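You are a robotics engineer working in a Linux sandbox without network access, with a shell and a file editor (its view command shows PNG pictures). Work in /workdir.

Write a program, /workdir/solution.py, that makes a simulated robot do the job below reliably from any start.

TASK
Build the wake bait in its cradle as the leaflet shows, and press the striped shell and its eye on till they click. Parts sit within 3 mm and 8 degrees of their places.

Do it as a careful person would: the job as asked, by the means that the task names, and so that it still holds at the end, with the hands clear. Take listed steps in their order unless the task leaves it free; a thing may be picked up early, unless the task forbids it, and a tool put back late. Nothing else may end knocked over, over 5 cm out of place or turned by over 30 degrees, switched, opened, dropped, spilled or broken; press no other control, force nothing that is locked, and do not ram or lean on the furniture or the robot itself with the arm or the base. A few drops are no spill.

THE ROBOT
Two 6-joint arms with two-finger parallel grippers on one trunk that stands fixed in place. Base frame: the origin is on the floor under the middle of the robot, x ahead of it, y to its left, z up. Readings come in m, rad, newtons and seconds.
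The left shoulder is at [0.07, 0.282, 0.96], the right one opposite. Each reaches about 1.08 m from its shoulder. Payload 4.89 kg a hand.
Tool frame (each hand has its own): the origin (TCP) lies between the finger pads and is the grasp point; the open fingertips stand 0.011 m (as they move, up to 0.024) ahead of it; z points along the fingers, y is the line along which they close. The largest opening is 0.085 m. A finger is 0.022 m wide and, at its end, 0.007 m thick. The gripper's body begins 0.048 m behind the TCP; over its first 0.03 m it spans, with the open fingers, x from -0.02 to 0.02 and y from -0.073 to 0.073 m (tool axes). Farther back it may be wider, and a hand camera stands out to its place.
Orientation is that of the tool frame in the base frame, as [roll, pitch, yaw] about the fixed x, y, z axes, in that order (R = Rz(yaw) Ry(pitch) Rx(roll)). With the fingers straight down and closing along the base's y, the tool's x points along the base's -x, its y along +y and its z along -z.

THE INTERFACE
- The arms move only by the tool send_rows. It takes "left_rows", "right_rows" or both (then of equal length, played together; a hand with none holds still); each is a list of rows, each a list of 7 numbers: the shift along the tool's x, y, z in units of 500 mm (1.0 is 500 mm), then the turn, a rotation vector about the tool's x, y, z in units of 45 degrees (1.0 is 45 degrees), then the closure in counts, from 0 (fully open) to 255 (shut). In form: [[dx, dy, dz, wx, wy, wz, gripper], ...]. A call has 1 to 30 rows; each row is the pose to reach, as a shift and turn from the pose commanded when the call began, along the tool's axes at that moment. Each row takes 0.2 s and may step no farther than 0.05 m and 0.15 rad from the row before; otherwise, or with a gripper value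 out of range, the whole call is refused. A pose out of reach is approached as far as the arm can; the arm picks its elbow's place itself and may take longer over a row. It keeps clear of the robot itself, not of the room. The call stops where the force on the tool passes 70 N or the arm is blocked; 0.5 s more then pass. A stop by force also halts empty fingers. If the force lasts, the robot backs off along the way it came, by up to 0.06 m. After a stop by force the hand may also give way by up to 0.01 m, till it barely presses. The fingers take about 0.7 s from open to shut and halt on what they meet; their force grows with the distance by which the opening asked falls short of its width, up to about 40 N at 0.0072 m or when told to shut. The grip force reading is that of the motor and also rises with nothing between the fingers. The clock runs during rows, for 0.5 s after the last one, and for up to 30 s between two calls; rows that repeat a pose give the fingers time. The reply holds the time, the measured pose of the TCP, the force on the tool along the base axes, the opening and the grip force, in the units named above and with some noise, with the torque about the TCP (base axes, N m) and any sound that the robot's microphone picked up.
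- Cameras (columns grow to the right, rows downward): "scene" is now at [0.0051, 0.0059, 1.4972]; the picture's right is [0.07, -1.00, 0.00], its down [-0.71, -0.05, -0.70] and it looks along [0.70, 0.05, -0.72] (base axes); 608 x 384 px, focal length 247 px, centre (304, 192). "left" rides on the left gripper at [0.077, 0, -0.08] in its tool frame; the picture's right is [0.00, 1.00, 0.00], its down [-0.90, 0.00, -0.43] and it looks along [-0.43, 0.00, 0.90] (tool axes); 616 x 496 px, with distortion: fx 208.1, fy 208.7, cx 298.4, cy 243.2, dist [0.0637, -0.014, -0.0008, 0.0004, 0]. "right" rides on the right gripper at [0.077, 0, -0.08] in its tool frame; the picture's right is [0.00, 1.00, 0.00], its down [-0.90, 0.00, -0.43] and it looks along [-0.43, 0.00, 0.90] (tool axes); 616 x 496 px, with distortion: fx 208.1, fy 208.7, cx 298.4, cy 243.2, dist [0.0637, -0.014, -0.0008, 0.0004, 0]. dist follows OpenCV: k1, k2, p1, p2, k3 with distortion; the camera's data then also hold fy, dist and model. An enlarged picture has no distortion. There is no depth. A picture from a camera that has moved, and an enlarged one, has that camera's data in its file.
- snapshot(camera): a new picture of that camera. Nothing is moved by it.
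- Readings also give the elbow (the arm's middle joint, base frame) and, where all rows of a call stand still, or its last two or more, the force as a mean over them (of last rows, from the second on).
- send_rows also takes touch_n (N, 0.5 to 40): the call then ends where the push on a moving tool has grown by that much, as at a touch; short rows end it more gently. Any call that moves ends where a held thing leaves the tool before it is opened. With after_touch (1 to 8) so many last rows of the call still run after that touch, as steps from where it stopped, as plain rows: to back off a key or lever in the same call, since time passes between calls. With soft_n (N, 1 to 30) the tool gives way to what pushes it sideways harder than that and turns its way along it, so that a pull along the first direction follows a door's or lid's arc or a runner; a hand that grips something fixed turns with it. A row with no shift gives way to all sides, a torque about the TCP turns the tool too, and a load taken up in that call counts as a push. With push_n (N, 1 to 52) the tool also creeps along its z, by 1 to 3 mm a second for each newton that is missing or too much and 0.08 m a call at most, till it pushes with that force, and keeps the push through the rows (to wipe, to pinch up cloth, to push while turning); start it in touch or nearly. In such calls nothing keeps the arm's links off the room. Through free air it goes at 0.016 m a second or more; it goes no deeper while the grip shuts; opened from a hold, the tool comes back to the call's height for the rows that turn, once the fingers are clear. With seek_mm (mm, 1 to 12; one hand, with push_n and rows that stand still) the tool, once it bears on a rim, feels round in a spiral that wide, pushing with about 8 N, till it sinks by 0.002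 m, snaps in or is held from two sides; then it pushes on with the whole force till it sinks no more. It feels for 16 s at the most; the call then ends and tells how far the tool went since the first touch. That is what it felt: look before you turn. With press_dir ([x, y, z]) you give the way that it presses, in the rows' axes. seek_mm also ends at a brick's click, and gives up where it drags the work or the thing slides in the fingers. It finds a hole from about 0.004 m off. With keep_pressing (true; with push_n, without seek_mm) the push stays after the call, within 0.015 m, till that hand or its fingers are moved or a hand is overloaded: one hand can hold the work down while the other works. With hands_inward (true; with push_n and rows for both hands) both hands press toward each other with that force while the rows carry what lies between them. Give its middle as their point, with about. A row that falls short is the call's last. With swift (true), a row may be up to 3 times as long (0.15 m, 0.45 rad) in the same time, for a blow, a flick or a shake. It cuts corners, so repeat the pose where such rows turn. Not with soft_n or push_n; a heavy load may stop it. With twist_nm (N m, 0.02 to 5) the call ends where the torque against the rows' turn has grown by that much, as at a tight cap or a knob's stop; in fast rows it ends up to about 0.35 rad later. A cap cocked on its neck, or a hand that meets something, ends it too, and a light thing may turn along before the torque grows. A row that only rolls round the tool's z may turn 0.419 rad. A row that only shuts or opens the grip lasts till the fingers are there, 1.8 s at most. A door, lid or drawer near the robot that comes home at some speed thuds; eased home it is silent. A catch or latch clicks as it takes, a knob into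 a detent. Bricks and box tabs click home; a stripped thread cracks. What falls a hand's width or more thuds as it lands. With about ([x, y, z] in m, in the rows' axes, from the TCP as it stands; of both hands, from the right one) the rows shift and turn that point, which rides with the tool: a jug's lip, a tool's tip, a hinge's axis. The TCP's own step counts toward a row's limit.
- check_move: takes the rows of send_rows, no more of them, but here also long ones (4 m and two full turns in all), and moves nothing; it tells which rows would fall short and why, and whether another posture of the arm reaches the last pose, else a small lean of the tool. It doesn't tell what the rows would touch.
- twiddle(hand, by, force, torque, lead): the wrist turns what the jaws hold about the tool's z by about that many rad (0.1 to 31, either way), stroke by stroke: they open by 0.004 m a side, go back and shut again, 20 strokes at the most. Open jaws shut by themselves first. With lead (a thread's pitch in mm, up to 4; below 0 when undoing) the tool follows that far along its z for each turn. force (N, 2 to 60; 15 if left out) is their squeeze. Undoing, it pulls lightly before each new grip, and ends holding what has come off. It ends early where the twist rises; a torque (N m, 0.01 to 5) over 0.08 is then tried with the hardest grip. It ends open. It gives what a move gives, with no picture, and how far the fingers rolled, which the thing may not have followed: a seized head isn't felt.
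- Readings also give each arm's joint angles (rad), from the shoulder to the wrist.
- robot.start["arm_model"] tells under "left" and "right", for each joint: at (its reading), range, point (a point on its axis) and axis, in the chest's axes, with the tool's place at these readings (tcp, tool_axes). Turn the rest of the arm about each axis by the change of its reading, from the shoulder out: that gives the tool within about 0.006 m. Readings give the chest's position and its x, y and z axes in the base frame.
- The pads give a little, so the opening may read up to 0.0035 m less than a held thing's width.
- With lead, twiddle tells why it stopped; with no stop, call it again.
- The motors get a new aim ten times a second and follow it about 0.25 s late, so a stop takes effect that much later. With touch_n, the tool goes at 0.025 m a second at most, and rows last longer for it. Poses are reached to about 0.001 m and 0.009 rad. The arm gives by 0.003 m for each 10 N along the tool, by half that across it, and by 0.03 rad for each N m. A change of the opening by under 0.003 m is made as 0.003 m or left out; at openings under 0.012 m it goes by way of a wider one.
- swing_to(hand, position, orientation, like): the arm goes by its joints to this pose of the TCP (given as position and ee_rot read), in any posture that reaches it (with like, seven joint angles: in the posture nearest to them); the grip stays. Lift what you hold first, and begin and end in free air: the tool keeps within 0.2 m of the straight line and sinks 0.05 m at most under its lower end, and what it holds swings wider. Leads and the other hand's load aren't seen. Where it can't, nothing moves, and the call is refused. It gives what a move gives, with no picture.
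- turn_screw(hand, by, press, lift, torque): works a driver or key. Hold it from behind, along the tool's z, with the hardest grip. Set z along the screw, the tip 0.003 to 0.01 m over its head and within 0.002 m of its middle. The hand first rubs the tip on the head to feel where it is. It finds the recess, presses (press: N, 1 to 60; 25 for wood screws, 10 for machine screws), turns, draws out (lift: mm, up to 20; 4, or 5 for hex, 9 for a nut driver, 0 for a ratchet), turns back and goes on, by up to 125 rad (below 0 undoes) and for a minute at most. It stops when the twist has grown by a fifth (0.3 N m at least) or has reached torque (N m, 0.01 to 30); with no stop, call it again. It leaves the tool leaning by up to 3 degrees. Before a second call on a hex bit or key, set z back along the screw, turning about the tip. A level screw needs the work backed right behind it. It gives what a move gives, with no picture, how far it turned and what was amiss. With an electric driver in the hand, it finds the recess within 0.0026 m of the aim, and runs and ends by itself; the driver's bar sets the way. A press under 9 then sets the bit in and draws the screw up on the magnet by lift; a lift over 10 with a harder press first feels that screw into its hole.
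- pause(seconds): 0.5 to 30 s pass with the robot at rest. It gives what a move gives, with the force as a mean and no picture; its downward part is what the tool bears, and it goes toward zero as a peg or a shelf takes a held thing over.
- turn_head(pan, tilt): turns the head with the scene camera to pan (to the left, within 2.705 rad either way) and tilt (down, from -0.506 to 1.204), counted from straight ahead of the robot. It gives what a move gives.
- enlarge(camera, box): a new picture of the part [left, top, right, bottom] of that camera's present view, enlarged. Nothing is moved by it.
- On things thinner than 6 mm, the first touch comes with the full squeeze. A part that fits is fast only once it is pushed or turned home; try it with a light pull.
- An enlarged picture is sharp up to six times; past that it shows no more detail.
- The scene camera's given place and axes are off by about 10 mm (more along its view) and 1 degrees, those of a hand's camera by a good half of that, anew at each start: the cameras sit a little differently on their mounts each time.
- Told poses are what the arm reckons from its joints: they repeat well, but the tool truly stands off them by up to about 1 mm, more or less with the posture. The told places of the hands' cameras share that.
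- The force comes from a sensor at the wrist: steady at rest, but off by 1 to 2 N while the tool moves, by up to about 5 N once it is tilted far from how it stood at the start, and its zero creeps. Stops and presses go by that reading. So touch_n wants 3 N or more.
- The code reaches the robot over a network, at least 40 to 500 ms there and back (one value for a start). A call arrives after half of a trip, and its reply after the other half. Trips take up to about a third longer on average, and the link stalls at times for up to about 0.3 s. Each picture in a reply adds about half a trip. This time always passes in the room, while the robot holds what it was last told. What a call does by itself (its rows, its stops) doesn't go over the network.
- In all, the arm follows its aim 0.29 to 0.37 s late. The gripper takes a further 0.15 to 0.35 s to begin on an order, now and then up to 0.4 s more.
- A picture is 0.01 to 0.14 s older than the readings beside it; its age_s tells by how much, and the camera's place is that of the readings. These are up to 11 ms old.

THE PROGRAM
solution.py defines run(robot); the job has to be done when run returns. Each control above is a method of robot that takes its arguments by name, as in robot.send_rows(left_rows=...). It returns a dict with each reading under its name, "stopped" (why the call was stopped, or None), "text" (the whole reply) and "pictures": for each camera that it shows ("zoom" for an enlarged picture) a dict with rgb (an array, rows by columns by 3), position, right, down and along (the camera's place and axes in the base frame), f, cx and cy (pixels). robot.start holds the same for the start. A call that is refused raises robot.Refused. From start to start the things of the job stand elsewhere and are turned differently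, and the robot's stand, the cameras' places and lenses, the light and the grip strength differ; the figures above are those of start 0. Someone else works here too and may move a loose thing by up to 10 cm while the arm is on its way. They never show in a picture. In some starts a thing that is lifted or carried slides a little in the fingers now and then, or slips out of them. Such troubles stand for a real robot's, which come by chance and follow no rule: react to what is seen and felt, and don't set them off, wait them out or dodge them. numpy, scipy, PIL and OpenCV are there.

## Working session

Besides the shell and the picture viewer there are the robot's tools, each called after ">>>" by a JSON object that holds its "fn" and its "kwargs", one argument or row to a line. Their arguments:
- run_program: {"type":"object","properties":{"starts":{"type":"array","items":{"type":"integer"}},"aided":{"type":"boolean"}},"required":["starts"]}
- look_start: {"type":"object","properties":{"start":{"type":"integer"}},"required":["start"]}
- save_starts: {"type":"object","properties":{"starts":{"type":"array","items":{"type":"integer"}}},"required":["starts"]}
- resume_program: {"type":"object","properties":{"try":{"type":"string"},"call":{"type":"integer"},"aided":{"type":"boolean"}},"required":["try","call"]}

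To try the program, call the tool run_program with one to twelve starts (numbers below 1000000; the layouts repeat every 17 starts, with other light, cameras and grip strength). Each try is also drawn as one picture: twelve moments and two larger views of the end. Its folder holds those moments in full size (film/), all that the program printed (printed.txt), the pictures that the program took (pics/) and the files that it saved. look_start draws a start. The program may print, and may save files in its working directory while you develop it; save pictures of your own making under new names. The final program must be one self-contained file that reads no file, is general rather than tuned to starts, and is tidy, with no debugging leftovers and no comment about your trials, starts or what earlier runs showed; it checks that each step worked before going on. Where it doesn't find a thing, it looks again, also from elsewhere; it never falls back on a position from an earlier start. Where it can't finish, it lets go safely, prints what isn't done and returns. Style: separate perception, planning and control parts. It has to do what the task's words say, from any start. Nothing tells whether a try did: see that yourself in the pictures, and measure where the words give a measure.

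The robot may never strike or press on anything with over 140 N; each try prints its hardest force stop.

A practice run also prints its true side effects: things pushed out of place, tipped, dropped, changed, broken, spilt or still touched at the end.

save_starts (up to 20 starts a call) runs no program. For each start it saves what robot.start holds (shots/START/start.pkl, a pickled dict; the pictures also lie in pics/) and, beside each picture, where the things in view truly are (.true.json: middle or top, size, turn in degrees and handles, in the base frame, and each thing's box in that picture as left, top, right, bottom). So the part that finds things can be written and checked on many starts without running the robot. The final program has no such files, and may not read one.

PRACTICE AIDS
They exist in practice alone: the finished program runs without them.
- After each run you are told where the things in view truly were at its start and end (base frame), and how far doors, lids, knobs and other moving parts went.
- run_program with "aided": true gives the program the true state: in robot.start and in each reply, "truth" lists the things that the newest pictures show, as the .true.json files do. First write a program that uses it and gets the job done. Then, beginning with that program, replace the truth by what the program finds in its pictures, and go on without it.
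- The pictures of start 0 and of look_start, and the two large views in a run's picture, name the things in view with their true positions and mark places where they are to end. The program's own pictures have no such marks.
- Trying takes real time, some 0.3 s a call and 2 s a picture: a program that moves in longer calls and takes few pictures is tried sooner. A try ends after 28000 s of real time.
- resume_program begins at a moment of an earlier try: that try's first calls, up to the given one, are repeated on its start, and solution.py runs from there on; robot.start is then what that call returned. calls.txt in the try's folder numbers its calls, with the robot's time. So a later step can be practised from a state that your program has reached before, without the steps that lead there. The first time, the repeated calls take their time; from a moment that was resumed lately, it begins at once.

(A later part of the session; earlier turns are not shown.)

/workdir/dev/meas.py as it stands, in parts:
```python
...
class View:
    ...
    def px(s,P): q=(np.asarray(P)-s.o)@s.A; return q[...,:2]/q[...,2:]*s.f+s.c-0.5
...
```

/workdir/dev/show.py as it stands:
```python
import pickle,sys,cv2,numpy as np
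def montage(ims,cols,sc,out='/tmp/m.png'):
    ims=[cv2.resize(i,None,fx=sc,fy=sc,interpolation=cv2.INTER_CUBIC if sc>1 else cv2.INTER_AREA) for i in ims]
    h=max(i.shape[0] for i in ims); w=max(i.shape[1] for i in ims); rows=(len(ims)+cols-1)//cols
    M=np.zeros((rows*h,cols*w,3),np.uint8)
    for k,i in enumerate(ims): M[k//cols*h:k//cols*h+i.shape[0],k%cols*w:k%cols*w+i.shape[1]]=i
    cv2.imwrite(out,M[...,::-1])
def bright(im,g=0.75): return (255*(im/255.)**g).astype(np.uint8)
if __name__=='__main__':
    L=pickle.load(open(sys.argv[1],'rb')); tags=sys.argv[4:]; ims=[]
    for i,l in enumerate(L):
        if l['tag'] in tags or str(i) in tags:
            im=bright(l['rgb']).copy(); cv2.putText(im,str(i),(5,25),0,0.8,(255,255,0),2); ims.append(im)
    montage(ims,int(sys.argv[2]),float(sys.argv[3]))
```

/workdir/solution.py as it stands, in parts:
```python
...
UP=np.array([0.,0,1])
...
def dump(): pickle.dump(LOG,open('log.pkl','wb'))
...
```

View /tmp/m.png

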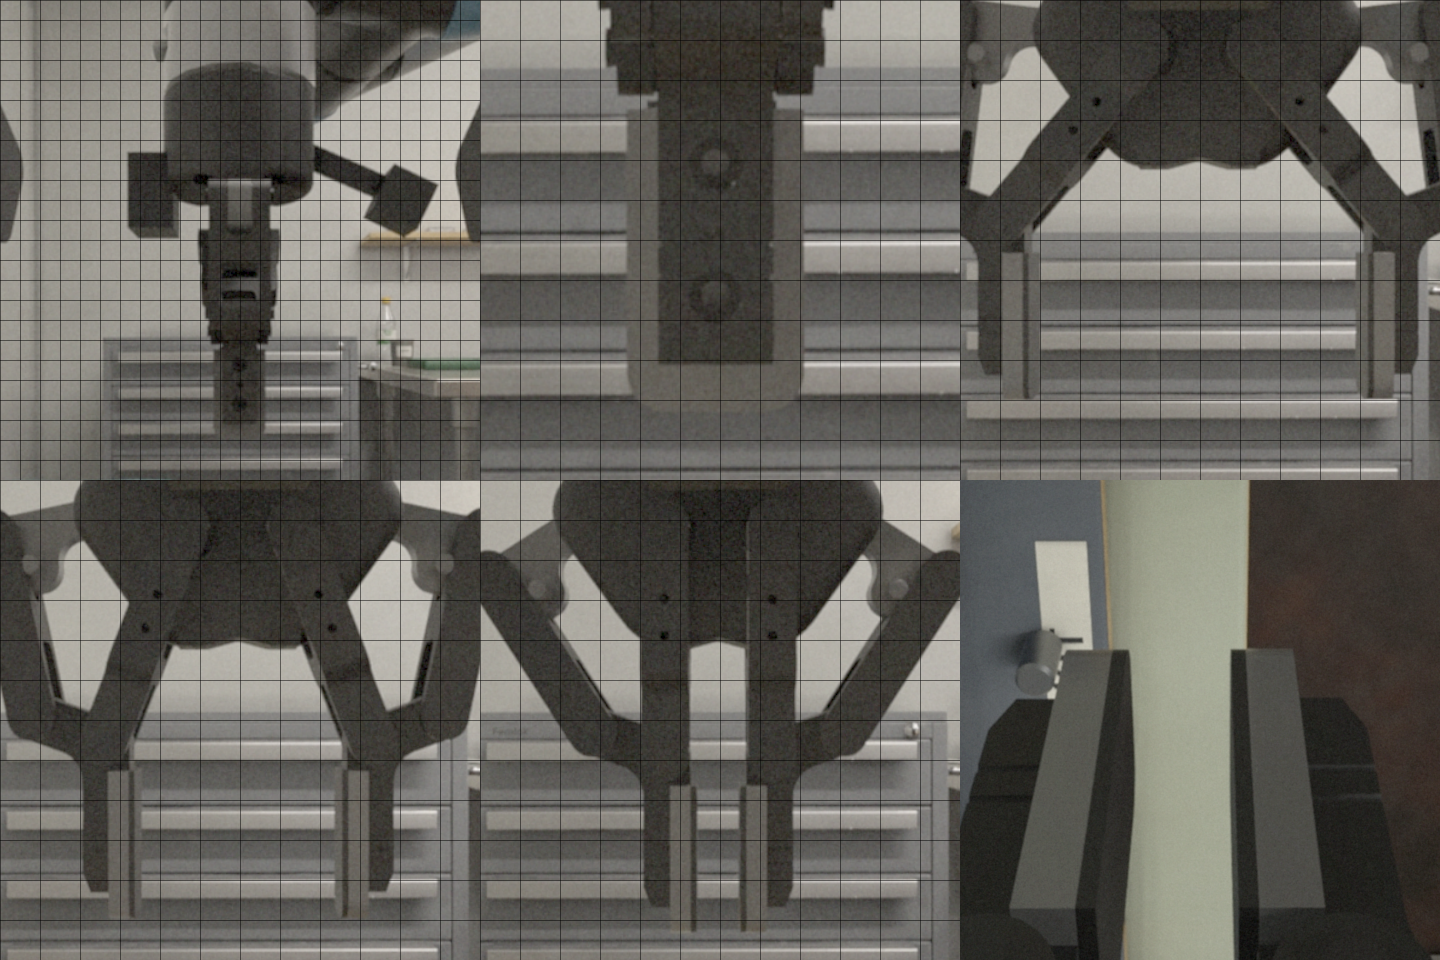

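```bash
mkdir -p /workdir/src; cd /workdir; cat > src/10_head.py <<'E'
"""Build the wake bait in its cradle, in the order of the leaflet.

The file has five parts: geometry and the kit's measures, perception, planning, control, and the job.
Lengths are in metres; a pose is a 4x4 matrix in the base frame unless its name says otherwise.
"""
import itertools
from dataclasses import dataclass

import cv2
import numpy as np
from scipy import ndimage
from scipy.optimize import least_squares
from scipy.spatial.transform import Rotation

# ======================================================================================
# Geometry
# ======================================================================================

MM = 1e-3
X, Y, Z = np.eye(3)


class Trouble(Exception):
    """A step did not work."""


def unit(v):
    v = np.asarray(v, float)
    return v / np.maximum(np.linalg.norm(v, axis=-1, keepdims=True), 1e-12)


def pose(p=(0, 0, 0), rot=np.eye(3)):
    p, rot = np.asarray(p, float), np.asarray(rot, float)
    out = np.zeros(np.broadcast_shapes(p.shape[:-1], rot.shape[:-2]) + (4, 4))
    out[..., :3, :3], out[..., :3, 3], out[..., 3, 3] = rot, p, 1
    return out


def shift(x=0.0, y=0.0, z=0.0):
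    return pose([x, y, z])


def turn(axis, angle=1.0):
    vec = np.asarray(angle, float)[..., None] * np.asarray(axis, float)
    return pose(rot=Rotation.from_rotvec(vec.reshape(-1, 3)).as_matrix().reshape(vec.shape + (3,)))


def inv(t):
    return np.linalg.inv(t)


def place(t):
    return t[..., :3, 3]


def apply(t, points):
    return np.asarray(points) @ np.swapaxes(t[..., :3, :3], -1, -2) + (place(t) if t.ndim == 2 else place(t)[..., None, :])


def rotvec(t):
    return Rotation.from_matrix(t[..., :3, :3]).as_rotvec()


def heading(t):
    return np.arctan2(t[..., 1, 0], t[..., 0, 0])


def angle_between(a, b):
    return np.arccos(np.clip((unit(a) * unit(b)).sum(-1), -1, 1))


def swing(a, b):
    """The least turn that takes direction a to direction b."""
    return turn(unit(np.cross(a, b)), angle_between(a, b))


def nudged(t, step):
    """The pose shifted by step[:3] and turned about its own origin by step[3:], along the outer axes."""
    return pose(place(t) + step[:3], (turn(step[3:]) @ t)[:3, :3])


def wrap(angle):
    return (angle + np.pi) % (2 * np.pi) - np.pi


def circle(radius, centre=(0, 0, 0), n=40):
    a = np.arange(n) * 2 * np.pi / n
    return np.c_[radius * np.cos(a), radius * np.sin(a), 0 * a] + centre


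def lathe(profile, n=40):
    return np.vstack([circle(r * MM, (0, 0, z * MM), n) for r, z in profile])


def corners(xs, ys, zs):
    return np.array(list(itertools.product(xs, ys, zs)), float)


def trace(loop, step):
    """Evenly spaced points along a closed polygon, with their directions."""
    sides = np.roll(loop, -1, 0) - loop
    ends = np.cumsum(np.linalg.norm(sides, axis=1))
    count = max(8, int(ends[-1] / step))
    s = (np.arange(count) + 0.5) * ends[-1] / count
    i = np.searchsorted(ends, s)
    along = unit(sides[i])
    return loop[i] + sides[i] - along * (ends[i] - s)[:, None], along


E
cat > dev/build.py <<'E'
import sys,glob
src=''.join(open(f).read() for f in sorted(glob.glob('/workdir/src/*.py')))
extra=''.join('\n\n'+open(f).read() for f in sys.argv[1:])
open('/workdir/solution.py','w').write(src.rstrip('\n')+'\n'+extra)
E
cat > /tmp/t.py <<'E'
exec(open('dev/meas.py').read())
L=pickle.load(open('runs/004_start1/log.pkl','rb')); calR=np.load('/tmp/calR2.npy'); calL=np.load('/tmp/calL.npy')
W=[View(l,calR if l['hand']=='right' else calL) for l in L]
# striped shell silhouettes against candidate dome models
Os=np.array([0.891,-0.085,0.749]); Rs=turn(UP,np.radians(-92))
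def chroma(v): i=v.img; return (i[...,:2].max(2)-i[...,2])/(i.max(2)+10)
sil=[]
for i in (19,20,21,22,23,24):
    m=(chroma(W[i])>0.3).astype(np.uint8); m=cv2.morphologyEx(m,cv2.MORPH_OPEN,np.ones((3,3)))
    c=max(cv2.findContours(m,cv2.RETR_EXTERNAL,cv2.CHAIN_APPROX_NONE)[0],key=cv2.contourArea)
    h=cv2.convexHull(c); d=np.array([cv2.pointPolygonTest(h,(float(p[0]),float(p[1])),True) for p in c[:,0]]); c=c[:,0][d<1.0]
    c=c[(c[:,0]>3)&(c[:,0]<612)&(c[:,1]>3)&(c[:,1]<495)]; sil.append((W[i],c[::6].astype(float)))
def dome(h,e):
    a=np.linspace(0,np.pi,17); return np.vstack([np.c_[np.full(17,x),y*np.sign(np.cos(a))*abs(np.cos(a))**e,hh*np.sin(a)**e] for x,y,hh in zip(xs,ys,h)])
def res(p):
    R=Rs@turn(UP,p[3]); P=dome(p[5:15],p[4])@R.T+Os+p[:3]; r=[]
    for v,c in sil:
        u=v.px(P); H=u[cv2.convexHull(u.astype(np.float32),returnPoints=False)[:,0]]; e=np.roll(H,-1,0)-H; n=np.c_[e[:,1],-e[:,0]]/np.linalg.norm(e,axis=1)[:,None]
        r.append(((c[:,None]-H[None])*n[None]).sum(2).max(1)+0.5)
    return np.concatenate(r+[(p[5:15]-ys*0.66)*300])
o=least_squares(res,np.r_[0,0,0,0,1,ys*0.66],loss='soft_l1',x_scale=np.r_[[1e-3]*4,0.05,[1e-3]*10]); print(o.x*1e3,np.median(abs(o.fun)))
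R=Rs@turn(UP,o.x[3]); O=Os+o.x[:3]
ims=[bright(W[i].rgb) for i in (20,22,24)]; montage([im[y:y+200,x:x+200] for im,(x,y) in zip(ims,((220,220),(120,120),(150,210)))],3,2.5)
np.save('/tmp/str.npy',np.c_[R,O])
E
python3 /tmp/t.py
```

```text
[  0.1856   0.0929  -1.3585  -3.2924 608.6265   5.5534   9.3825  12.7567  15.5224  17.7325  17.7583  17.0384  15.4281  11.321   11.2143] 0.4942223949181539/tmp/t.py:14: RuntimeWarning: divide by zero encountered in power
  a=np.linspace(0,np.pi,17); return np.vstack([np.c_[np.full(17,x),y*np.sign(np.cos(a))*abs(np.cos(a))**e,hh*np.sin(a)**e] for x,y,hh in zip(xs,ys,h)])
/tmp/t.py:16: RuntimeWarning: invalid value encountered in matmul
  R=Rs@turn(UP,p[3]); P=dome(p[5:15],p[4])@R.T+Os+p[:3]; r=[]
```

View /tmp/m.png

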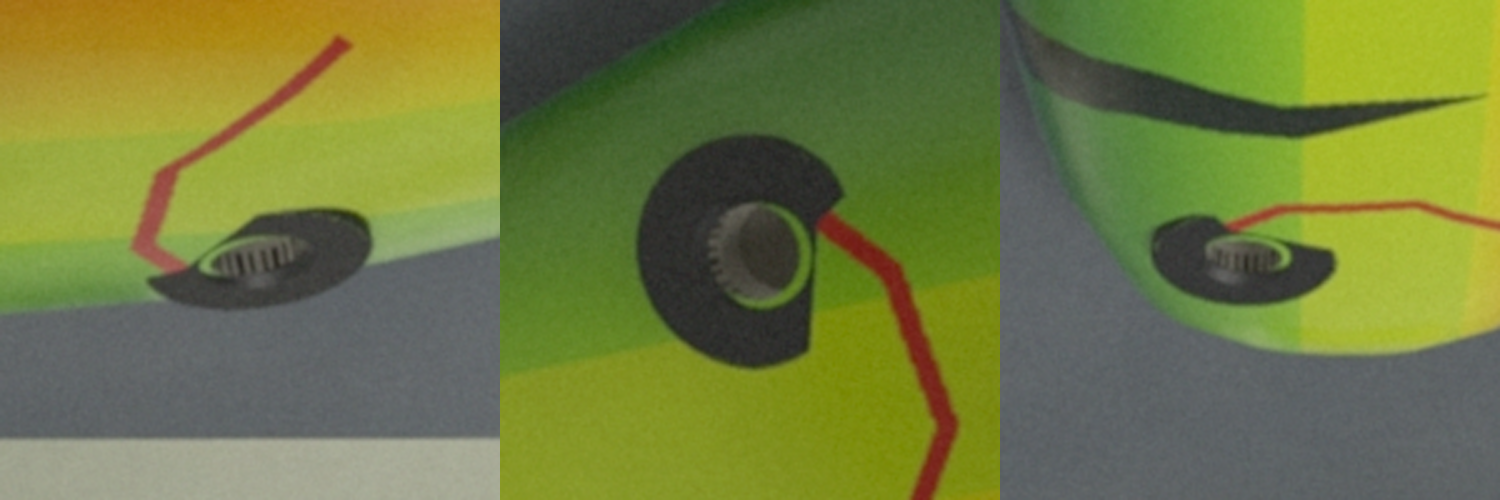

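```bash
cd /workdir; cat > src/15_solid.py <<'E'
class Solid:
    """A convex body, given by its corner points."""

    def __init__(self, points):
        hull = ConvexHull(points)
        self.points = points[hull.vertices]
        self.planes = np.unique(hull.equations.round(6), axis=0)
        self.middle = self.points.mean(0)

    def silhouette(self, viewpoint):
        """The corner points on its outline, anticlockwise as seen from the viewpoint."""
        back = unit(viewpoint - self.middle)
        u = unit(np.cross(back, np.eye(3)[np.argmin(abs(back))]))
        rays = viewpoint - self.points
        flat = np.c_[rays @ u, rays @ np.cross(back, u)] / (rays @ back)[:, None]
        return self.points[cv2.convexHull(flat.astype(np.float32) * 1000, returnPoints=False)[:, 0]]

    def hides(self, points, viewpoint, margin=0.0):
        """Which points have this body, grown by the margin, between them and the viewpoint."""
        normals = self.planes[:, :3]
        start = points @ normals.T + self.planes[:, 3] - margin
        rate = (viewpoint - points) @ normals.T
        crossing = -start / np.where(abs(rate) < 1e-12, 1e-12, rate)
        enter = np.where(rate < 0, crossing, 0).max(1).clip(0)
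        leave = np.where(rate >= 0, crossing, 1).min(1)
        return enter < leave


def box(xs, ys, zs):
    """A block from its bounds in millimetres."""
    return Solid(corners(xs, ys, zs) * MM)


E
sed -i 's/^from scipy.spatial.transform/from scipy.spatial import ConvexHull\nfrom scipy.spatial.transform/' src/10_head.py
cat > src/20_hand.py <<'E'
# ======================================================================================
# Measures of the hand
# ======================================================================================

FULL_OPENING = 85 * MM
DOWN = pose(rot=np.diag([-1.0, 1.0, -1.0]))


def tool_turn(yaw, lean=0.0):
    """Fingers down with the camera toward the robot, then leant (above 0 lifts the camera) and yawed."""
    return turn(Z, yaw) @ turn(Y, lean) @ DOWN


def tip_reach(opening):
    """How far the fingertips stand ahead of the tool's origin."""
    return np.sqrt(0.057 ** 2 - (opening / 2 - 0.006) ** 2) - 0.0327


def hand_blocks(opening, swept_to=None):
    """Bounds in millimetres of the blocks that enclose the hand; the pads may sweep to a smaller opening."""
    gap, tip = opening / 2 / MM, tip_reach(opening) / MM
    inner = gap if swept_to is None else swept_to / 2 / MM
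    far = max(tip, tip_reach(2 * inner * MM) / MM)
    blocks = [((-20, 20), (-62, 62), (-100, -46)), ((-56, 38), (-38, 38), (-125, -82)),
              ((-40, 40), (-40, 40), (-190, -125)), ((60, 100), (-20, 20), (-120, -80))]
    for s in (1, -1):
        blocks += [((-11, 11), (s * inner, s * (gap + 7.5)), (tip - 38, far)),
                   ((-7, 7), (s * (gap + 7), s * (gap + 13.5)), (tip - 38, tip - 6)),
                   ((-15, 15), (s * gap, s * (gap + 31)), (tip - 56, tip - 39)),
                   ((-20, 20), (s * gap, s * min(73, gap + 48)), (-80, tip - 56))]
    return blocks


E
cat > src/50_kin.py <<'E'
# ======================================================================================
# Planning
# ======================================================================================

class Kinematics:
    """Closed-form joint angles of one arm in its elbow-up posture."""

    def __init__(self, model, chest):
        moving = [0, 1, 3, 4, 5, 6]
        points, axes = np.array(model["point"])[moving] + chest, unit(np.array(model["axis"])[moving])
        tcp, ahead = np.array(model["tcp"]) + chest, np.array(model["tool_axes"][2])
        self.limits = np.array(model["range"])[moving]
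        self.base = points[0]
        self.upper, self.fore = (np.linalg.norm(np.cross(points[i + 1] - points[i], axes[1])) for i in (1, 2))
        self.link = abs((points[5] - points[4]) @ axes[4])
        self.hand = (tcp - points[4]) @ ahead
        self.offset = (tcp - self.hand * ahead - self.base) @ axes[1]
        self.mirror = np.sign(axes[0][2])

    def solve(self, tool):
        """For tool poses: the room left to the limits (m), the shoulder's pan, the hand's roll, and the wrist's joints."""
        ahead = tool[..., :3, 2]
        wrist = place(tool) - self.hand * ahead
        v = wrist - self.base
        pan = np.arctan2(v[..., 1], v[..., 0]) - np.arcsin(np.clip(self.offset / np.hypot(v[..., 0], v[..., 1]), -1, 1))
        forward = np.stack([np.cos(pan), np.sin(pan), 0 * pan], -1)
        side = np.cross(Z, forward)
        link = unit(np.cross(ahead, side))
        inner = wrist - self.link * link
        out, up = ((inner - self.base) * forward).sum(-1), (inner - self.base)[..., 2]
        span = np.hypot(out, up)
        roll = np.arctan2(-(tool[..., :3, 0] * np.cross(link, ahead)).sum(-1), -(tool[..., :3, 0] * link).sum(-1))
        room = np.minimum.reduce([self.upper + self.fore - span, span - 0.25,
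                                  0.1 * (self.limits[5, 1] - abs(roll)),
                                  0.1 * (0.93 - abs((ahead * side).sum(-1)))])
        outer = inner - self.offset * side
        joints = np.stack([wrist, inner, outer, outer + 0.2 * (self.base + 0.1 * Z - outer)], -2)
        return room, pan, roll, joints

    def room(self, tool):
        return self.solve(tool)[0]

    def split(self, tool):
        """A tool pose as its lean (a rotation vector) and its yaw, unwound the way the wrist has to turn."""
        lean = swing(-Z, tool[..., :3, 2])
        _, pan, roll, _ = self.solve(tool)
        near = pan + roll
        return rotvec(lean), near + wrap(heading(inv(lean) @ tool @ DOWN) - near)

    def between(self, start, goal, step, turn_step):
        """Poses on the way from start to goal, the goal included."""
        (lean0, yaw0), (lean1, yaw1) = self.split(start), self.split(goal)
        travel = place(goal) - place(start)
        angle = np.linalg.norm(lean1 - lean0) + abs(yaw1 - yaw0)
        count = max(1, int(np.ceil(max(np.linalg.norm(travel) / step, angle / turn_step))))
        s = np.arange(1, count + 1) / count
        rot = turn(lean0 + s[:, None] * (lean1 - lean0)) @ tool_turn(yaw0 + s * (yaw1 - yaw0))
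        return pose(place(start) + s[:, None] * travel, rot[:, :3, :3])


E
cat > src/70_arm.py <<'E'
# ======================================================================================
# Control
# ======================================================================================

class Arm:
    """One arm with its gripper and camera."""

    def __init__(self, robot, side):
        self.robot, self.side = robot, side
        start = robot.start
        model, chest = start["arm_model"][side], np.array(start["chest position"])
        self.kin = Kinematics(model, chest)
        self.camera = HandCamera(start["pictures"][side], pose(model["tcp"] + chest, np.transpose(model["tool_axes"])))
        self.closure = 0
        self.read(start)

    def read(self, reply):
        get = lambda name: reply[f"{self.side}_{name}"]
        self.tool = pose(get("position"), Rotation.from_euler("xyz", get("ee_rot")).as_matrix())
        self.opening = get("gripper_width")
        self.force = np.array(reply.get(f"{self.side}_mean force", get("ft_force")))
        self.reply = reply
        return reply

    def play(self, poses, **options):
        """Send tool poses as rows; returns why the call was stopped, if it was."""
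        steps = inv(self.tool) @ np.asarray(poses)
        rows = np.c_[place(steps) / 0.5, rotvec(steps) / (np.pi / 4), np.full(len(steps), self.closure)]
        return self.read(self.robot.send_rows(**{f"{self.side}_rows": rows.tolist()}, **options))["stopped"]

    def glide(self, goal, step=0.04, turn_step=0.13, rest=0, **options):
        """Go straight to a pose and stay there for some rows; returns why it was stopped, if it was."""
        poses = [*self.kin.between(self.tool, goal, step, turn_step), *[goal] * rest]
        for i in range(0, len(poses), 20):
            stopped = self.play(poses[i:i + 20], **options)
            if stopped:
                return stopped
        return None

    def jaws(self, opening):
        self.closure = int(np.clip(round(255 * (1 - opening / FULL_OPENING)), 0, 255))
        self.play([self.tool] * 2)

    def look(self, target, span):
        """A picture of the given width (m) around a point."""
        frame = self.camera.frame(self.tool, target, span)
        return self.camera.view(self.robot.enlarge(camera=self.side, box=frame)["pictures"]["zoom"], self.opening)


E
cat > src/30_view.py <<'E'
# ======================================================================================
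# Perception
# ======================================================================================

def camera_pose(picture):
    axes = np.transpose([picture["right"], picture["down"], picture["along"]])
    return pose(picture["position"], Rotation.from_matrix(axes).as_matrix())


class View:
    """A picture without distortion, with the pose of its camera."""

    def __init__(self, picture, camera, balance=(1, 1, 1), blockers=(), tool=None):
        self.rgb, self.f = picture["rgb"], picture["f"]
        self.centre = np.array([picture["cx"], picture["cy"]]) - 0.5
        self.camera, self.balance, self.blockers, self.tool = camera, np.float32(balance), list(blockers), tool
        self.maps = {}

    @property
    def origin(self):
        return place(self.camera)

    def project(self, points):
        local = (points - self.origin) @ self.camera[:3, :3]
        return self.f * local[..., :2] / np.maximum(local[..., 2:], 1e-3) + self.centre

    def rays(self, pixels):
        flat = (np.asarray(pixels, float) - self.centre) / self.f
        return np.concatenate([flat, np.ones_like(flat[..., :1])], -1) @ self.camera[:3, :3].T

    def on_level(self, pixels, height):
        rays = self.rays(pixels)
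        return self.origin + rays * (height - self.origin[2]) / np.minimum(rays[..., 2:], -1e-3)

    def pixel_size(self, point):
        return (point - self.origin) @ self.camera[:3, 2] / self.f

    def inside(self, pixels, border=2):
        return ((pixels >= border) & (pixels < np.array(self.rgb.shape[1::-1]) - 1 - border)).all(-1)


class HandCamera:
    """A hand's camera: its lens, its told mount, and the corrections found for it."""

    def __init__(self, picture, tool):
        self.lens = {key: picture[key] for key in ("f", "fy", "cx", "cy", "dist")}
        self.size = np.array(picture["rgb"].shape[1::-1])
        self.told_mount = inv(tool) @ camera_pose(picture)
        self.mount = self.told_mount
        self.balance = np.ones(3)

    def frame(self, tool, target, span):
        """The box of the raw picture that shows the given width around a point."""
        local = apply(inv(tool @ self.mount), target)
        flat = local[:2] / local[2]
        square, lens = flat @ flat, self.lens
        bend = 1 + lens["dist"][0] * square + lens["dist"][1] * square ** 2
        middle = flat * bend * [lens["f"], lens["fy"]] + [lens["cx"], lens["cy"]]
        half = self.size / 2 * np.clip(span * lens["f"] / local[2] / self.size[0], 1 / 6.1, 0.9)
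        middle = np.clip(middle, half, self.size - half)
        return [int(round(v)) for v in (*(middle - half), *(middle + half))]

    def view(self, picture, opening):
        tool = camera_pose(picture) @ inv(self.told_mount)
        blockers = [(box(*bounds), tool) for bounds in hand_blocks(opening) if bounds[2][1] > -80]
        return View(picture, tool @ self.mount, self.balance, blockers, tool)


E
cat > dev/c1.py <<'E'
import pickle
np.set_printoptions(precision=4,suppress=True,linewidth=160)
LOG=[]
def shot(arm,tag,target,span):
    fr=arm.camera.frame(arm.tool,target,span); r=arm.robot.enlarge(camera=arm.side,box=fr)
    LOG.append(dict(r['pictures']['zoom'],hand=arm.side,tag=tag,w=arm.opening,tool=arm.tool,target=target,truth=r.get('truth')))
def aim(arm,target,dist,yaw,lean,off):
    R=tool_turn(yaw,lean); a=0.445+off
    T=pose(target-R[:3,:3]@(np.array([-np.sin(a),0,np.cos(a)])*dist+place(arm.camera.mount)),R[:3,:3])
    if arm.kin.room(T)<0.003: print('no reach',arm.side,target,yaw,lean); return False
    s=arm.glide(T,rest=2)
    if s: print(s)
    return True
def run(robot):
    L,R=Arm(robot,'left'),Arm(robot,'right')
    tr={t['name']:np.array(t['centre']) for t in robot.start['truth']}
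    B=tr['diving lip']+[0.066,0.245,-0.019]; C=tr['lure cradle']
    for a,s in((L,1),(R,-1)): a.glide(pose([0.42,0.45*s,1.08])@DOWN)
    p=robot.snapshot(camera='scene')['pictures']['scene']; LOG.append(dict(p,tag='scene'))
    u=View(p,camera_pose(p)).project(B); w=0.55*p['f']
    LOG.append(dict(robot.enlarge(camera='scene',box=[int(u[0]-w),int(u[1]-w*.63),int(u[0]+w),int(u[1]+w*.63)])['pictures']['zoom'],tag='scene'))
    for a,s in((L,1),(R,-1)):
        for dist,yaw,lean,off in ((0.26,0,-0.1,-0.05),(0.2,0,-0.45,0.05),(0.24,s*1.4,-0.4,0.0),(0.22,s*1.4,0.0,-0.4),(0.22,s*2.6,0.15,-0.1),(0.24,-s*1.3,0.1,-0.1)):
            if aim(a,C,dist,yaw,lean,off): shot(a,'cradle',C,0.27)
        for dx,yaw,lean,ys in((0.05,s*2.6,0.15,(0.0,0.17,0.32)),(-0.06,0,-0.05,(0.32,0.17,0.0))):
            for y in ys:
                if y==0 and (dx>0)==(s>0): continue
                T=B+[dx,s*y,0]
                if aim(a,T,0.3,yaw,lean,-0.25): shot(a,'survey',T,0.44)
        a.glide(pose([0.42,0.45*s,1.08])@DOWN)
    pickle.dump((LOG,robot.start['truth'],{a.side:a.camera for a in ()}),open('log.pkl','wb'))
E
python3 dev/build.py dev/c1.py; python3 - <<'E'
exec(open('/workdir/solution.py').read())
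d=pickle.load(open('/workdir/shots/0/start.pkl','rb'))
for h in('left','right'):
    k=Kinematics(d['arm_model'][h],np.array(d['chest position']))
    for y in (0,1,2.8,-2.8):
        T=pose([0.7,0.1,0.9])@tool_turn(y,0.3); print(k.solve(T)[:3],k.split(T))
    print(k.between(pose([0.7,0.1,0.9])@tool_turn(2.5,0.3),T,0.04,0.13)[[0,-1]].round(2)[-1]-T.round(2))
E
```

```text
(np.float64(0.08569330896970911), np.float64(-0.24983949495412727), np.float64(0.2391104892897334)) (array([0. , 0.3, 0. ]), np.float64(-2.7755575615628914e-17))
(np.float64(0.06567663098980227), np.float64(-0.17994608408077412), np.float64(1.1635905797718635)) (array([-0.2524,  0.1621,  0.    ]), np.float64(1.0))
(np.float64(-0.001650102481979321), np.float64(-0.26753461991650207), np.float64(3.0708310248197934)) (array([-0.1005, -0.2827,  0.    ]), np.float64(2.8))
(np.float64(0.0570866299857129), np.float64(-0.3387663968498139), np.float64(-2.483463700142871)) (array([ 0.1005, -0.2827,  0.    ]), np.float64(-2.8))
[[ 0.  0.  0.  0.]
 [ 0.  0.  0.  0.]
 [ 0. -0.  0.  0.]
 [ 0.  0.  0.  0.]]
(np.float64(0.017468144384236495), np.float64(0.4784958473772491), np.float64(-0.46006804612322943)) (array([0. , 0.3, 0. ]), np.float64(1.1102230246251565e-16))
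(np.float64(0.005902963907164938), np.float64(0.5567212085273666), np.float64(0.42583231576246794)) (array([-0.2524,  0.1621,  0.    ]), np.float64(1.0))
(np.float64(0.06929484978115917), np.float64(0.5892943278361913), np.float64(2.2327281201084155)) (array([-0.1005, -0.2827,  0.    ]), np.float64(2.8))
(np.float64(0.009875204884714873), np.float64(0.536090847707645), np.float64(2.9555779511528515)) (array([ 0.1005, -0.2827,  0.    ]), np.float64(3.4831853071795864))
[[ 0.  0.  0.  0.]
 [ 0.  0.  0.  0.]
 [ 0. -0.  0.  0.]
 [ 0.  0.  0.  0.]]
```

>>> {"fn": "run_program", "kwargs": {
  "starts": [0,3,5,6,8,15],
  "aided": true
}}

```text
start 0: the program ran to its end; ended at 93 s after 54 calls; force stops 0; side effects: none; picture: runs/006_start0/film.png
truly, at the start (base frame, m): lure cradle middle [0.71, -0.05, 0.764], turned 1.0 degrees; pocketed lure shell middle [0.891, 0.155, 0.758], turned -88.0 degrees; ballast slug middle [0.742, 0.315, 0.749], turned 104.0 degrees; rattle ball middle [0.671, 0.205, 0.767], turned -90.0 degrees; ballast slug middle [0.693, 0.328, 0.745], turned 179.0 degrees; rattle ball middle [0.721, 0.205, 0.767], turned -90.0 degrees; ballast slug middle [0.749, 0.242, 0.758], turned -22.0 degrees; rattle ball middle [0.771, 0.205, 0.767], turned -90.0 degrees; hook hanger middle [0.906, -0.192, 0.758], turned -56.0 degrees; hook hanger middle [0.887, -0.049, 0.758], turned -87.0 degrees; hook hanger middle [0.97, 0.09, 0.75], turned -122.0 degrees; hook hanger middle [0.654, -0.17, 0.758], turned -47.0 degrees; diving lip middle [0.73, -0.22, 0.768], turned -90.0 degrees; striped lure shell middle [0.726, 0.094, 0.758], turned -17.0 degrees; lure eye middle [0.86, -0.222, 0.756], turned -131.0 degrees; teal t-shirt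 middle [0.776, 0.464, 0.779], its own corners (two of the hem, then the upper outer ends) [[0.771, 0.383, 0.746], [0.753, 0.459, 0.745], [0.874, 0.48, 0.745], [0.703, 0.403, 0.747]], the middle of its top edge [0.829, 0.555, 0.746], 17% lying open
truly, at the end (base frame, m): lure cradle middle [0.71, -0.05, 0.764], turned 1.0 degrees; pocketed lure shell middle [0.891, 0.155, 0.758], turned -88.0 degrees; ballast slug middle [0.742, 0.315, 0.749], turned 104.0 degrees; rattle ball middle [0.671, 0.205, 0.767], turned -90.0 degrees; ballast slug middle [0.693, 0.328, 0.745], turned 179.0 degrees; rattle ball middle [0.721, 0.205, 0.767], turned -90.0 degrees; ballast slug middle [0.749, 0.242, 0.758], turned -22.0 degrees; rattle ball middle [0.771, 0.205, 0.767], turned -90.0 degrees; hook hanger middle [0.906, -0.192, 0.758], turned -56.0 degrees; hook hanger middle [0.887, -0.049, 0.758], turned -87.0 degrees; hook hanger middle [0.97, 0.09, 0.75], turned -122.0 degrees; hook hanger middle [0.654, -0.17, 0.758], turned -47.0 degrees; diving lip middle [0.73, -0.22, 0.768], turned -90.0 degrees; striped lure shell middle [0.726, 0.094, 0.758], turned -17.0 degrees; lure eye middle [0.86, -0.222, 0.756], turned -131.0 degrees
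no reach left [ 0.71  -0.05   0.764] 2.6 0.15

start 3: the program ran to its end; ended at 101 s after 54 calls; force stops 0; side effects: none; picture: runs/006_start3/film.png
truly, at the start (base frame, m): lure cradle middle [0.717, 0.052, 0.764], turned 90.0 degrees; pocketed lure shell middle [0.885, 0.127, 0.758], turned 94.0 degrees; ballast slug middle [0.775, 0.314, 0.749], turned 60.0 degrees; rattle ball middle [0.671, 0.205, 0.767], turned -90.0 degrees; ballast slug middle [0.612, 0.227, 0.746], turned -93.0 degrees; rattle ball middle [0.721, 0.205, 0.767], turned -90.0 degrees; ballast slug middle [0.631, 0.272, 0.758], turned -75.0 degrees; rattle ball middle [0.771, 0.205, 0.767], turned -90.0 degrees; hook hanger middle [0.597, 0.049, 0.745], turned 148.0 degrees; hook hanger middle [0.948, 0.021, 0.758], turned 106.0 degrees; hook hanger middle [0.801, -0.125, 0.754], turned 90.0 degrees; hook hanger middle [0.836, -0.266, 0.745], turned 14.0 degrees; diving lip middle [0.73, -0.22, 0.768], turned -90.0 degrees; striped lure shell middle [0.867, -0.122, 0.758], turned -94.0 degrees; lure eye middle [0.727, -0.247, 0.756], turned 22.0 degrees; teal t-shirt middle [0.776, 0.464, 0.779], its own corners (two of the hem, then the upper outer ends) [[0.771, 0.383, 0.746], [0.753, 0.459, 0.745], [0.874, 0.48, 0.745], [0.703, 0.403, 0.747]], the middle of its top edge [0.829, 0.555, 0.746], 17% lying open
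truly, at the end (base frame, m): lure cradle middle [0.717, 0.052, 0.764], turned 90.0 degrees; pocketed lure shell middle [0.885, 0.127, 0.758], turned 94.0 degrees; ballast slug middle [0.775, 0.314, 0.749], turned 60.0 degrees; rattle ball middle [0.671, 0.205, 0.767], turned -90.0 degrees; ballast slug middle [0.612, 0.227, 0.746], turned -93.0 degrees; rattle ball middle [0.721, 0.205, 0.767], turned -90.0 degrees; ballast slug middle [0.631, 0.272, 0.758], turned -75.0 degrees; rattle ball middle [0.771, 0.205, 0.767], turned -90.0 degrees; hook hanger middle [0.597, 0.049, 0.745], turned 148.0 degrees; hook hanger middle [0.948, 0.021, 0.758], turned 106.0 degrees; hook hanger middle [0.801, -0.125, 0.754], turned 90.0 degrees; hook hanger middle [0.836, -0.266, 0.745], turned 14.0 degrees; diving lip middle [0.73, -0.22, 0.768], turned -90.0 degrees; striped lure shell middle [0.867, -0.122, 0.758], turned -94.0 degrees; lure eye middle [0.727, -0.247, 0.756], turned 22.0 degrees
no reach right [0.717 0.052 0.764] -2.6 0.15

start 5: the program ran to its end; ended at 84 s after 48 calls; force stops 0; side effects: none; picture: runs/006_start5/film.png
truly, at the start (base frame, m): lure cradle middle [0.786, 0.075, 0.764], turned -90.0 degrees; pocketed lure shell middle [0.922, 0.238, 0.758], turned -101.0 degrees; ballast slug middle [0.833, 0.287, 0.758], turned -16.0 degrees; rattle ball middle [0.721, 0.255, 0.767], turned -90.0 degrees; ballast slug middle [0.703, 0.15, 0.758], turned -176.0 degrees; rattle ball middle [0.771, 0.255, 0.767], turned -90.0 degrees; ballast slug middle [0.684, 0.216, 0.758], turned -171.0 degrees; rattle ball middle [0.821, 0.255, 0.767], turned -90.0 degrees; hook hanger middle [0.761, -0.196, 0.758], turned 157.0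 degrees; hook hanger middle [0.858, -0.087, 0.758], turned -25.0 degrees; hook hanger middle [0.821, -0.102, 0.766], turned -90.0 degrees; hook hanger middle [0.684, -0.178, 0.758], turned -166.0 degrees; diving lip middle [0.78, -0.17, 0.768], turned -90.0 degrees; striped lure shell middle [0.941, -0.035, 0.758], turned -92.0 degrees; lure eye middle [0.726, -0.128, 0.756], turned 3.0 degrees; teal t-shirt middle [0.826, 0.514, 0.779], its own corners (two of the hem, then the upper outer ends) [[0.821, 0.433, 0.746], [0.803, 0.509, 0.745], [0.924, 0.53, 0.745], [0.753, 0.453, 0.747]], the middle of its top edge [0.879, 0.605, 0.746], 17% lying open
truly, at the end (base frame, m): lure cradle middle [0.786, 0.075, 0.764], turned -90.0 degrees; pocketed lure shell middle [0.922, 0.238, 0.758], turned -101.0 degrees; ballast slug middle [0.833, 0.287, 0.758], turned -16.0 degrees; rattle ball middle [0.721, 0.255, 0.767], turned -90.0 degrees; ballast slug middle [0.703, 0.15, 0.758], turned -176.0 degrees; rattle ball middle [0.771, 0.255, 0.767], turned -90.0 degrees; ballast slug middle [0.684, 0.216, 0.758], turned -171.0 degrees; rattle ball middle [0.821, 0.255, 0.767], turned -90.0 degrees; hook hanger middle [0.761, -0.196, 0.758], turned 157.0 degrees; hook hanger middle [0.858, -0.087, 0.758], turned -25.0 degrees; hook hanger middle [0.821, -0.102, 0.766], turned -90.0 degrees; hook hanger middle [0.684, -0.178, 0.758], turned -166.0 degrees; diving lip middle [0.78, -0.17, 0.768], turned -90.0 degrees; striped lure shell middle [0.941, -0.035, 0.758], turned -92.0 degrees; lure eye middle [0.726, -0.128, 0.756], turned 3.0 degrees
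no reach right [0.786 0.075 0.764] -1.4 -0.4
no reach right [0.786 0.075 0.764] -2.6 0.15
no reach right [0.786 0.075 0.764] 1.3 0.1

start 6: the program ran to its end; ended at 110 s after 54 calls; force stops 0; side effects: none; picture: runs/006_start6/film.png
truly, at the start (base frame, m): lure cradle middle [0.786, 0.025, 0.764], turned -90.0 degrees; pocketed lure shell middle [0.941, 0.155, 0.758], turned -88.0 degrees; ballast slug middle [0.993, 0.237, 0.758], turned 21.0 degrees; rattle ball middle [0.721, 0.205, 0.767], turned -90.0 degrees; ballast slug middle [0.883, 0.291, 0.758], turned -94.0 degrees; rattle ball middle [0.771, 0.205, 0.767], turned -90.0 degrees; ballast slug middle [0.707, 0.293, 0.758], turned 164.0 degrees; rattle ball middle [0.821, 0.205, 0.767], turned -90.0 degrees; hook hanger middle [0.683, -0.036, 0.758], turned 75.0 degrees; hook hanger middle [0.879, 0.006, 0.758], turned -79.0 degrees; hook hanger middle [0.8, -0.136, 0.766], turned 73.0 degrees; hook hanger middle [0.922, -0.252, 0.758], turned -29.0 degrees; diving lip middle [0.78, -0.22, 0.768], turned -90.0 degrees; striped lure shell middle [0.941, -0.085, 0.758], turned -92.0 degrees; lure eye middle [0.734, -0.245, 0.756], turned 171.0 degrees; teal t-shirt middle [0.826, 0.464, 0.779], its own corners (two of the hem, then the upper outer ends) [[0.821, 0.383, 0.746], [0.803, 0.459, 0.745], [0.924, 0.48, 0.745], [0.753, 0.403, 0.747]], the middle of its top edge [0.879, 0.555, 0.746], 17% lying open
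truly, at the end (base frame, m): lure cradle middle [0.786, 0.025, 0.764], turned -90.0 degrees; pocketed lure shell middle [0.941, 0.155, 0.758], turned -88.0 degrees; ballast slug middle [0.993, 0.237, 0.758], turned 21.0 degrees; rattle ball middle [0.721, 0.205, 0.767], turned -90.0 degrees; ballast slug middle [0.883, 0.291, 0.758], turned -94.0 degrees; rattle ball middle [0.771, 0.205, 0.767], turned -90.0 degrees; ballast slug middle [0.707, 0.293, 0.758], turned 164.0 degrees; rattle ball middle [0.821, 0.205, 0.767], turned -90.0 degrees; hook hanger middle [0.683, -0.036, 0.758], turned 75.0 degrees; hook hanger middle [0.879, 0.006, 0.758], turned -79.0 degrees; hook hanger middle [0.8, -0.136, 0.766], turned 73.0 degrees; hook hanger middle [0.922, -0.252, 0.758], turned -29.0 degrees; diving lip middle [0.78, -0.22, 0.768], turned -90.0 degrees; striped lure shell middle [0.941, -0.085, 0.758], turned -92.0 degrees; lure eye middle [0.734, -0.245, 0.756], turned 171.0 degrees
no reach right [0.786 0.025 0.764] -1.4 -0.4

start 8: the program ran to its end; ended at 93 s after 46 calls; force stops 0; side effects: none; picture: runs/006_start8/film.png
truly, at the start (base frame, m): lure cradle middle [0.786, 0.125, 0.764], turned -90.0 degrees; pocketed lure shell middle [0.941, 0.255, 0.758], turned -88.0 degrees; ballast slug middle [0.8, 0.422, 0.745], turned -178.0 degrees; rattle ball middle [0.721, 0.305, 0.767], turned -90.0 degrees; ballast slug middle [1.012, 0.324, 0.758], turned 45.0 degrees; rattle ball middle [0.771, 0.305, 0.767], turned -90.0 degrees; ballast slug middle [0.838, 0.425, 0.745], turned 176.0 degrees; rattle ball middle [0.821, 0.305, 0.767], turned -90.0 degrees; hook hanger middle [0.909, -0.141, 0.758], turned -22.0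 degrees; hook hanger middle [0.789, -0.034, 0.761], turned 155.0 degrees; hook hanger middle [0.994, -0.026, 0.758], turned 100.0 degrees; hook hanger middle [0.684, -0.068, 0.758], turned 47.0 degrees; diving lip middle [0.78, -0.12, 0.768], turned -90.0 degrees; striped lure shell middle [0.941, 0.015, 0.758], turned -92.0 degrees; lure eye middle [0.785, -0.094, 0.756], turned -143.0 degrees; teal t-shirt middle [0.826, 0.564, 0.779], its own corners (two of the hem, then the upper outer ends) [[0.821, 0.483, 0.746], [0.803, 0.559, 0.745], [0.924, 0.58, 0.745], [0.753, 0.503, 0.747]], the middle of its top edge [0.879, 0.655, 0.746], 17% lying open
truly, at the end (base frame, m): lure cradle middle [0.786, 0.125, 0.764], turned -90.0 degrees; pocketed lure shell middle [0.941, 0.255, 0.758], turned -88.0 degrees; ballast slug middle [0.8, 0.422, 0.745], turned -178.0 degrees; rattle ball middle [0.721, 0.305, 0.767], turned -90.0 degrees; ballast slug middle [1.012, 0.324, 0.758], turned 45.0 degrees; rattle ball middle [0.771, 0.305, 0.767], turned -90.0 degrees; ballast slug middle [0.838, 0.425, 0.745], turned 176.0 degrees; rattle ball middle [0.821, 0.305, 0.767], turned -90.0 degrees; hook hanger middle [0.909, -0.141, 0.758], turned -22.0 degrees; hook hanger middle [0.789, -0.034, 0.761], turned 155.0 degrees; hook hanger middle [0.994, -0.026, 0.758], turned 100.0 degrees; hook hanger middle [0.684, -0.068, 0.758], turned 47.0 degrees; diving lip middle [0.78, -0.12, 0.768], turned -90.0 degrees; striped lure shell middle [0.941, 0.015, 0.758], turned -92.0 degrees; lure eye middle [0.785, -0.094, 0.756], turned -143.0 degrees
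no reach right [0.786 0.125 0.764] -1.4 -0.4
no reach right [0.786 0.125 0.764] -2.6 0.15
no reach right [0.786 0.125 0.764] 1.3 0.1
no reach right [0.896 0.125 0.749] -2.6 0.15

start 15: the program ran to its end; ended at 93 s after 52 calls; force stops 0; side effects: none; picture: runs/006_start15/film.png
truly, at the start (base frame, m): lure cradle middle [0.736, 0.048, 0.764], turned -76.0 degrees; pocketed lure shell middle [0.921, 0.131, 0.758], turned -69.0 degrees; ballast slug middle [0.799, 0.216, 0.758], turned -54.0 degrees; rattle ball middle [0.671, 0.205, 0.767], turned -90.0 degrees; ballast slug middle [0.808, 0.287, 0.758], turned -84.0 degrees; rattle ball middle [0.721, 0.205, 0.767], turned -90.0 degrees; ballast slug middle [0.828, 0.253, 0.758], turned 169.0 degrees; rattle ball middle [0.771, 0.205, 0.767], turned -90.0 degrees; hook hanger middle [0.604, -0.187, 0.745], turned 109.0 degrees; hook hanger middle [0.749, -0.112, 0.758], turned -150.0 degrees; hook hanger middle [0.943, -0.147, 0.758], turned -106.0 degrees; hook hanger middle [0.628, -0.229, 0.752], turned 10.0 degrees; diving lip middle [0.73, -0.22, 0.768], turned -90.0 degrees; striped lure shell middle [0.891, -0.085, 0.758], turned -92.0 degrees; lure eye middle [0.707, -0.188, 0.756], turned -47.0 degrees; folded teal t-shirt middle [0.782, -0.402, 0.792], turned -90.0 degrees
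truly, at the end (base frame, m): lure cradle middle [0.736, 0.048, 0.764], turned -76.0 degrees; pocketed lure shell middle [0.921, 0.131, 0.758], turned -69.0 degrees; ballast slug middle [0.799, 0.216, 0.758], turned -54.0 degrees; rattle ball middle [0.671, 0.205, 0.767], turned -90.0 degrees; ballast slug middle [0.808, 0.287, 0.758], turned -84.0 degrees; rattle ball middle [0.721, 0.205, 0.767], turned -90.0 degrees; ballast slug middle [0.828, 0.253, 0.758], turned 169.0 degrees; rattle ball middle [0.771, 0.205, 0.767], turned -90.0 degrees; hook hanger middle [0.604, -0.187, 0.745], turned 109.0 degrees; hook hanger middle [0.749, -0.112, 0.758], turned -150.0 degrees; hook hanger middle [0.943, -0.147, 0.758], turned -106.0 degrees; hook hanger middle [0.628, -0.229, 0.752], turned 10.0 degrees; diving lip middle [0.73, -0.22, 0.768], turned -90.0 degrees; striped lure shell middle [0.891, -0.085, 0.758], turned -92.0 degrees; lure eye middle [0.707, -0.188, 0.756], turned -47.0 degrees
no reach right [0.736 0.048 0.764] -1.4 -0.4
no reach right [0.736 0.048 0.764] -2.6 0.15
```

```bash
ls -d /workdir/runs/*
```

```text
/workdir/runs/002_start0
/workdir/runs/003_start0
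/workdir/runs/004_start1
/workdir/runs/005_start1
/workdir/runs/006_start0
/workdir/runs/006_start15
/workdir/runs/006_start3
/workdir/runs/006_start5
/workdir/runs/006_start6
/workdir/runs/006_start8
```

```bash
cd /workdir; python3 - <<'E'
import pickle,sys; sys.path.insert(0,'dev')
from show import *
ims=[]
for s in (3,6,8,15):
    L=pickle.load(open(f'runs/006_start{s}/log.pkl','rb'))[0]
    S=[l for l in L if l['tag']=='survey']
    ims+=[S[i]['rgb'] for i in (2,3,-2)]
montage(ims,3,0.85)
E
```

```text
(no output)
```

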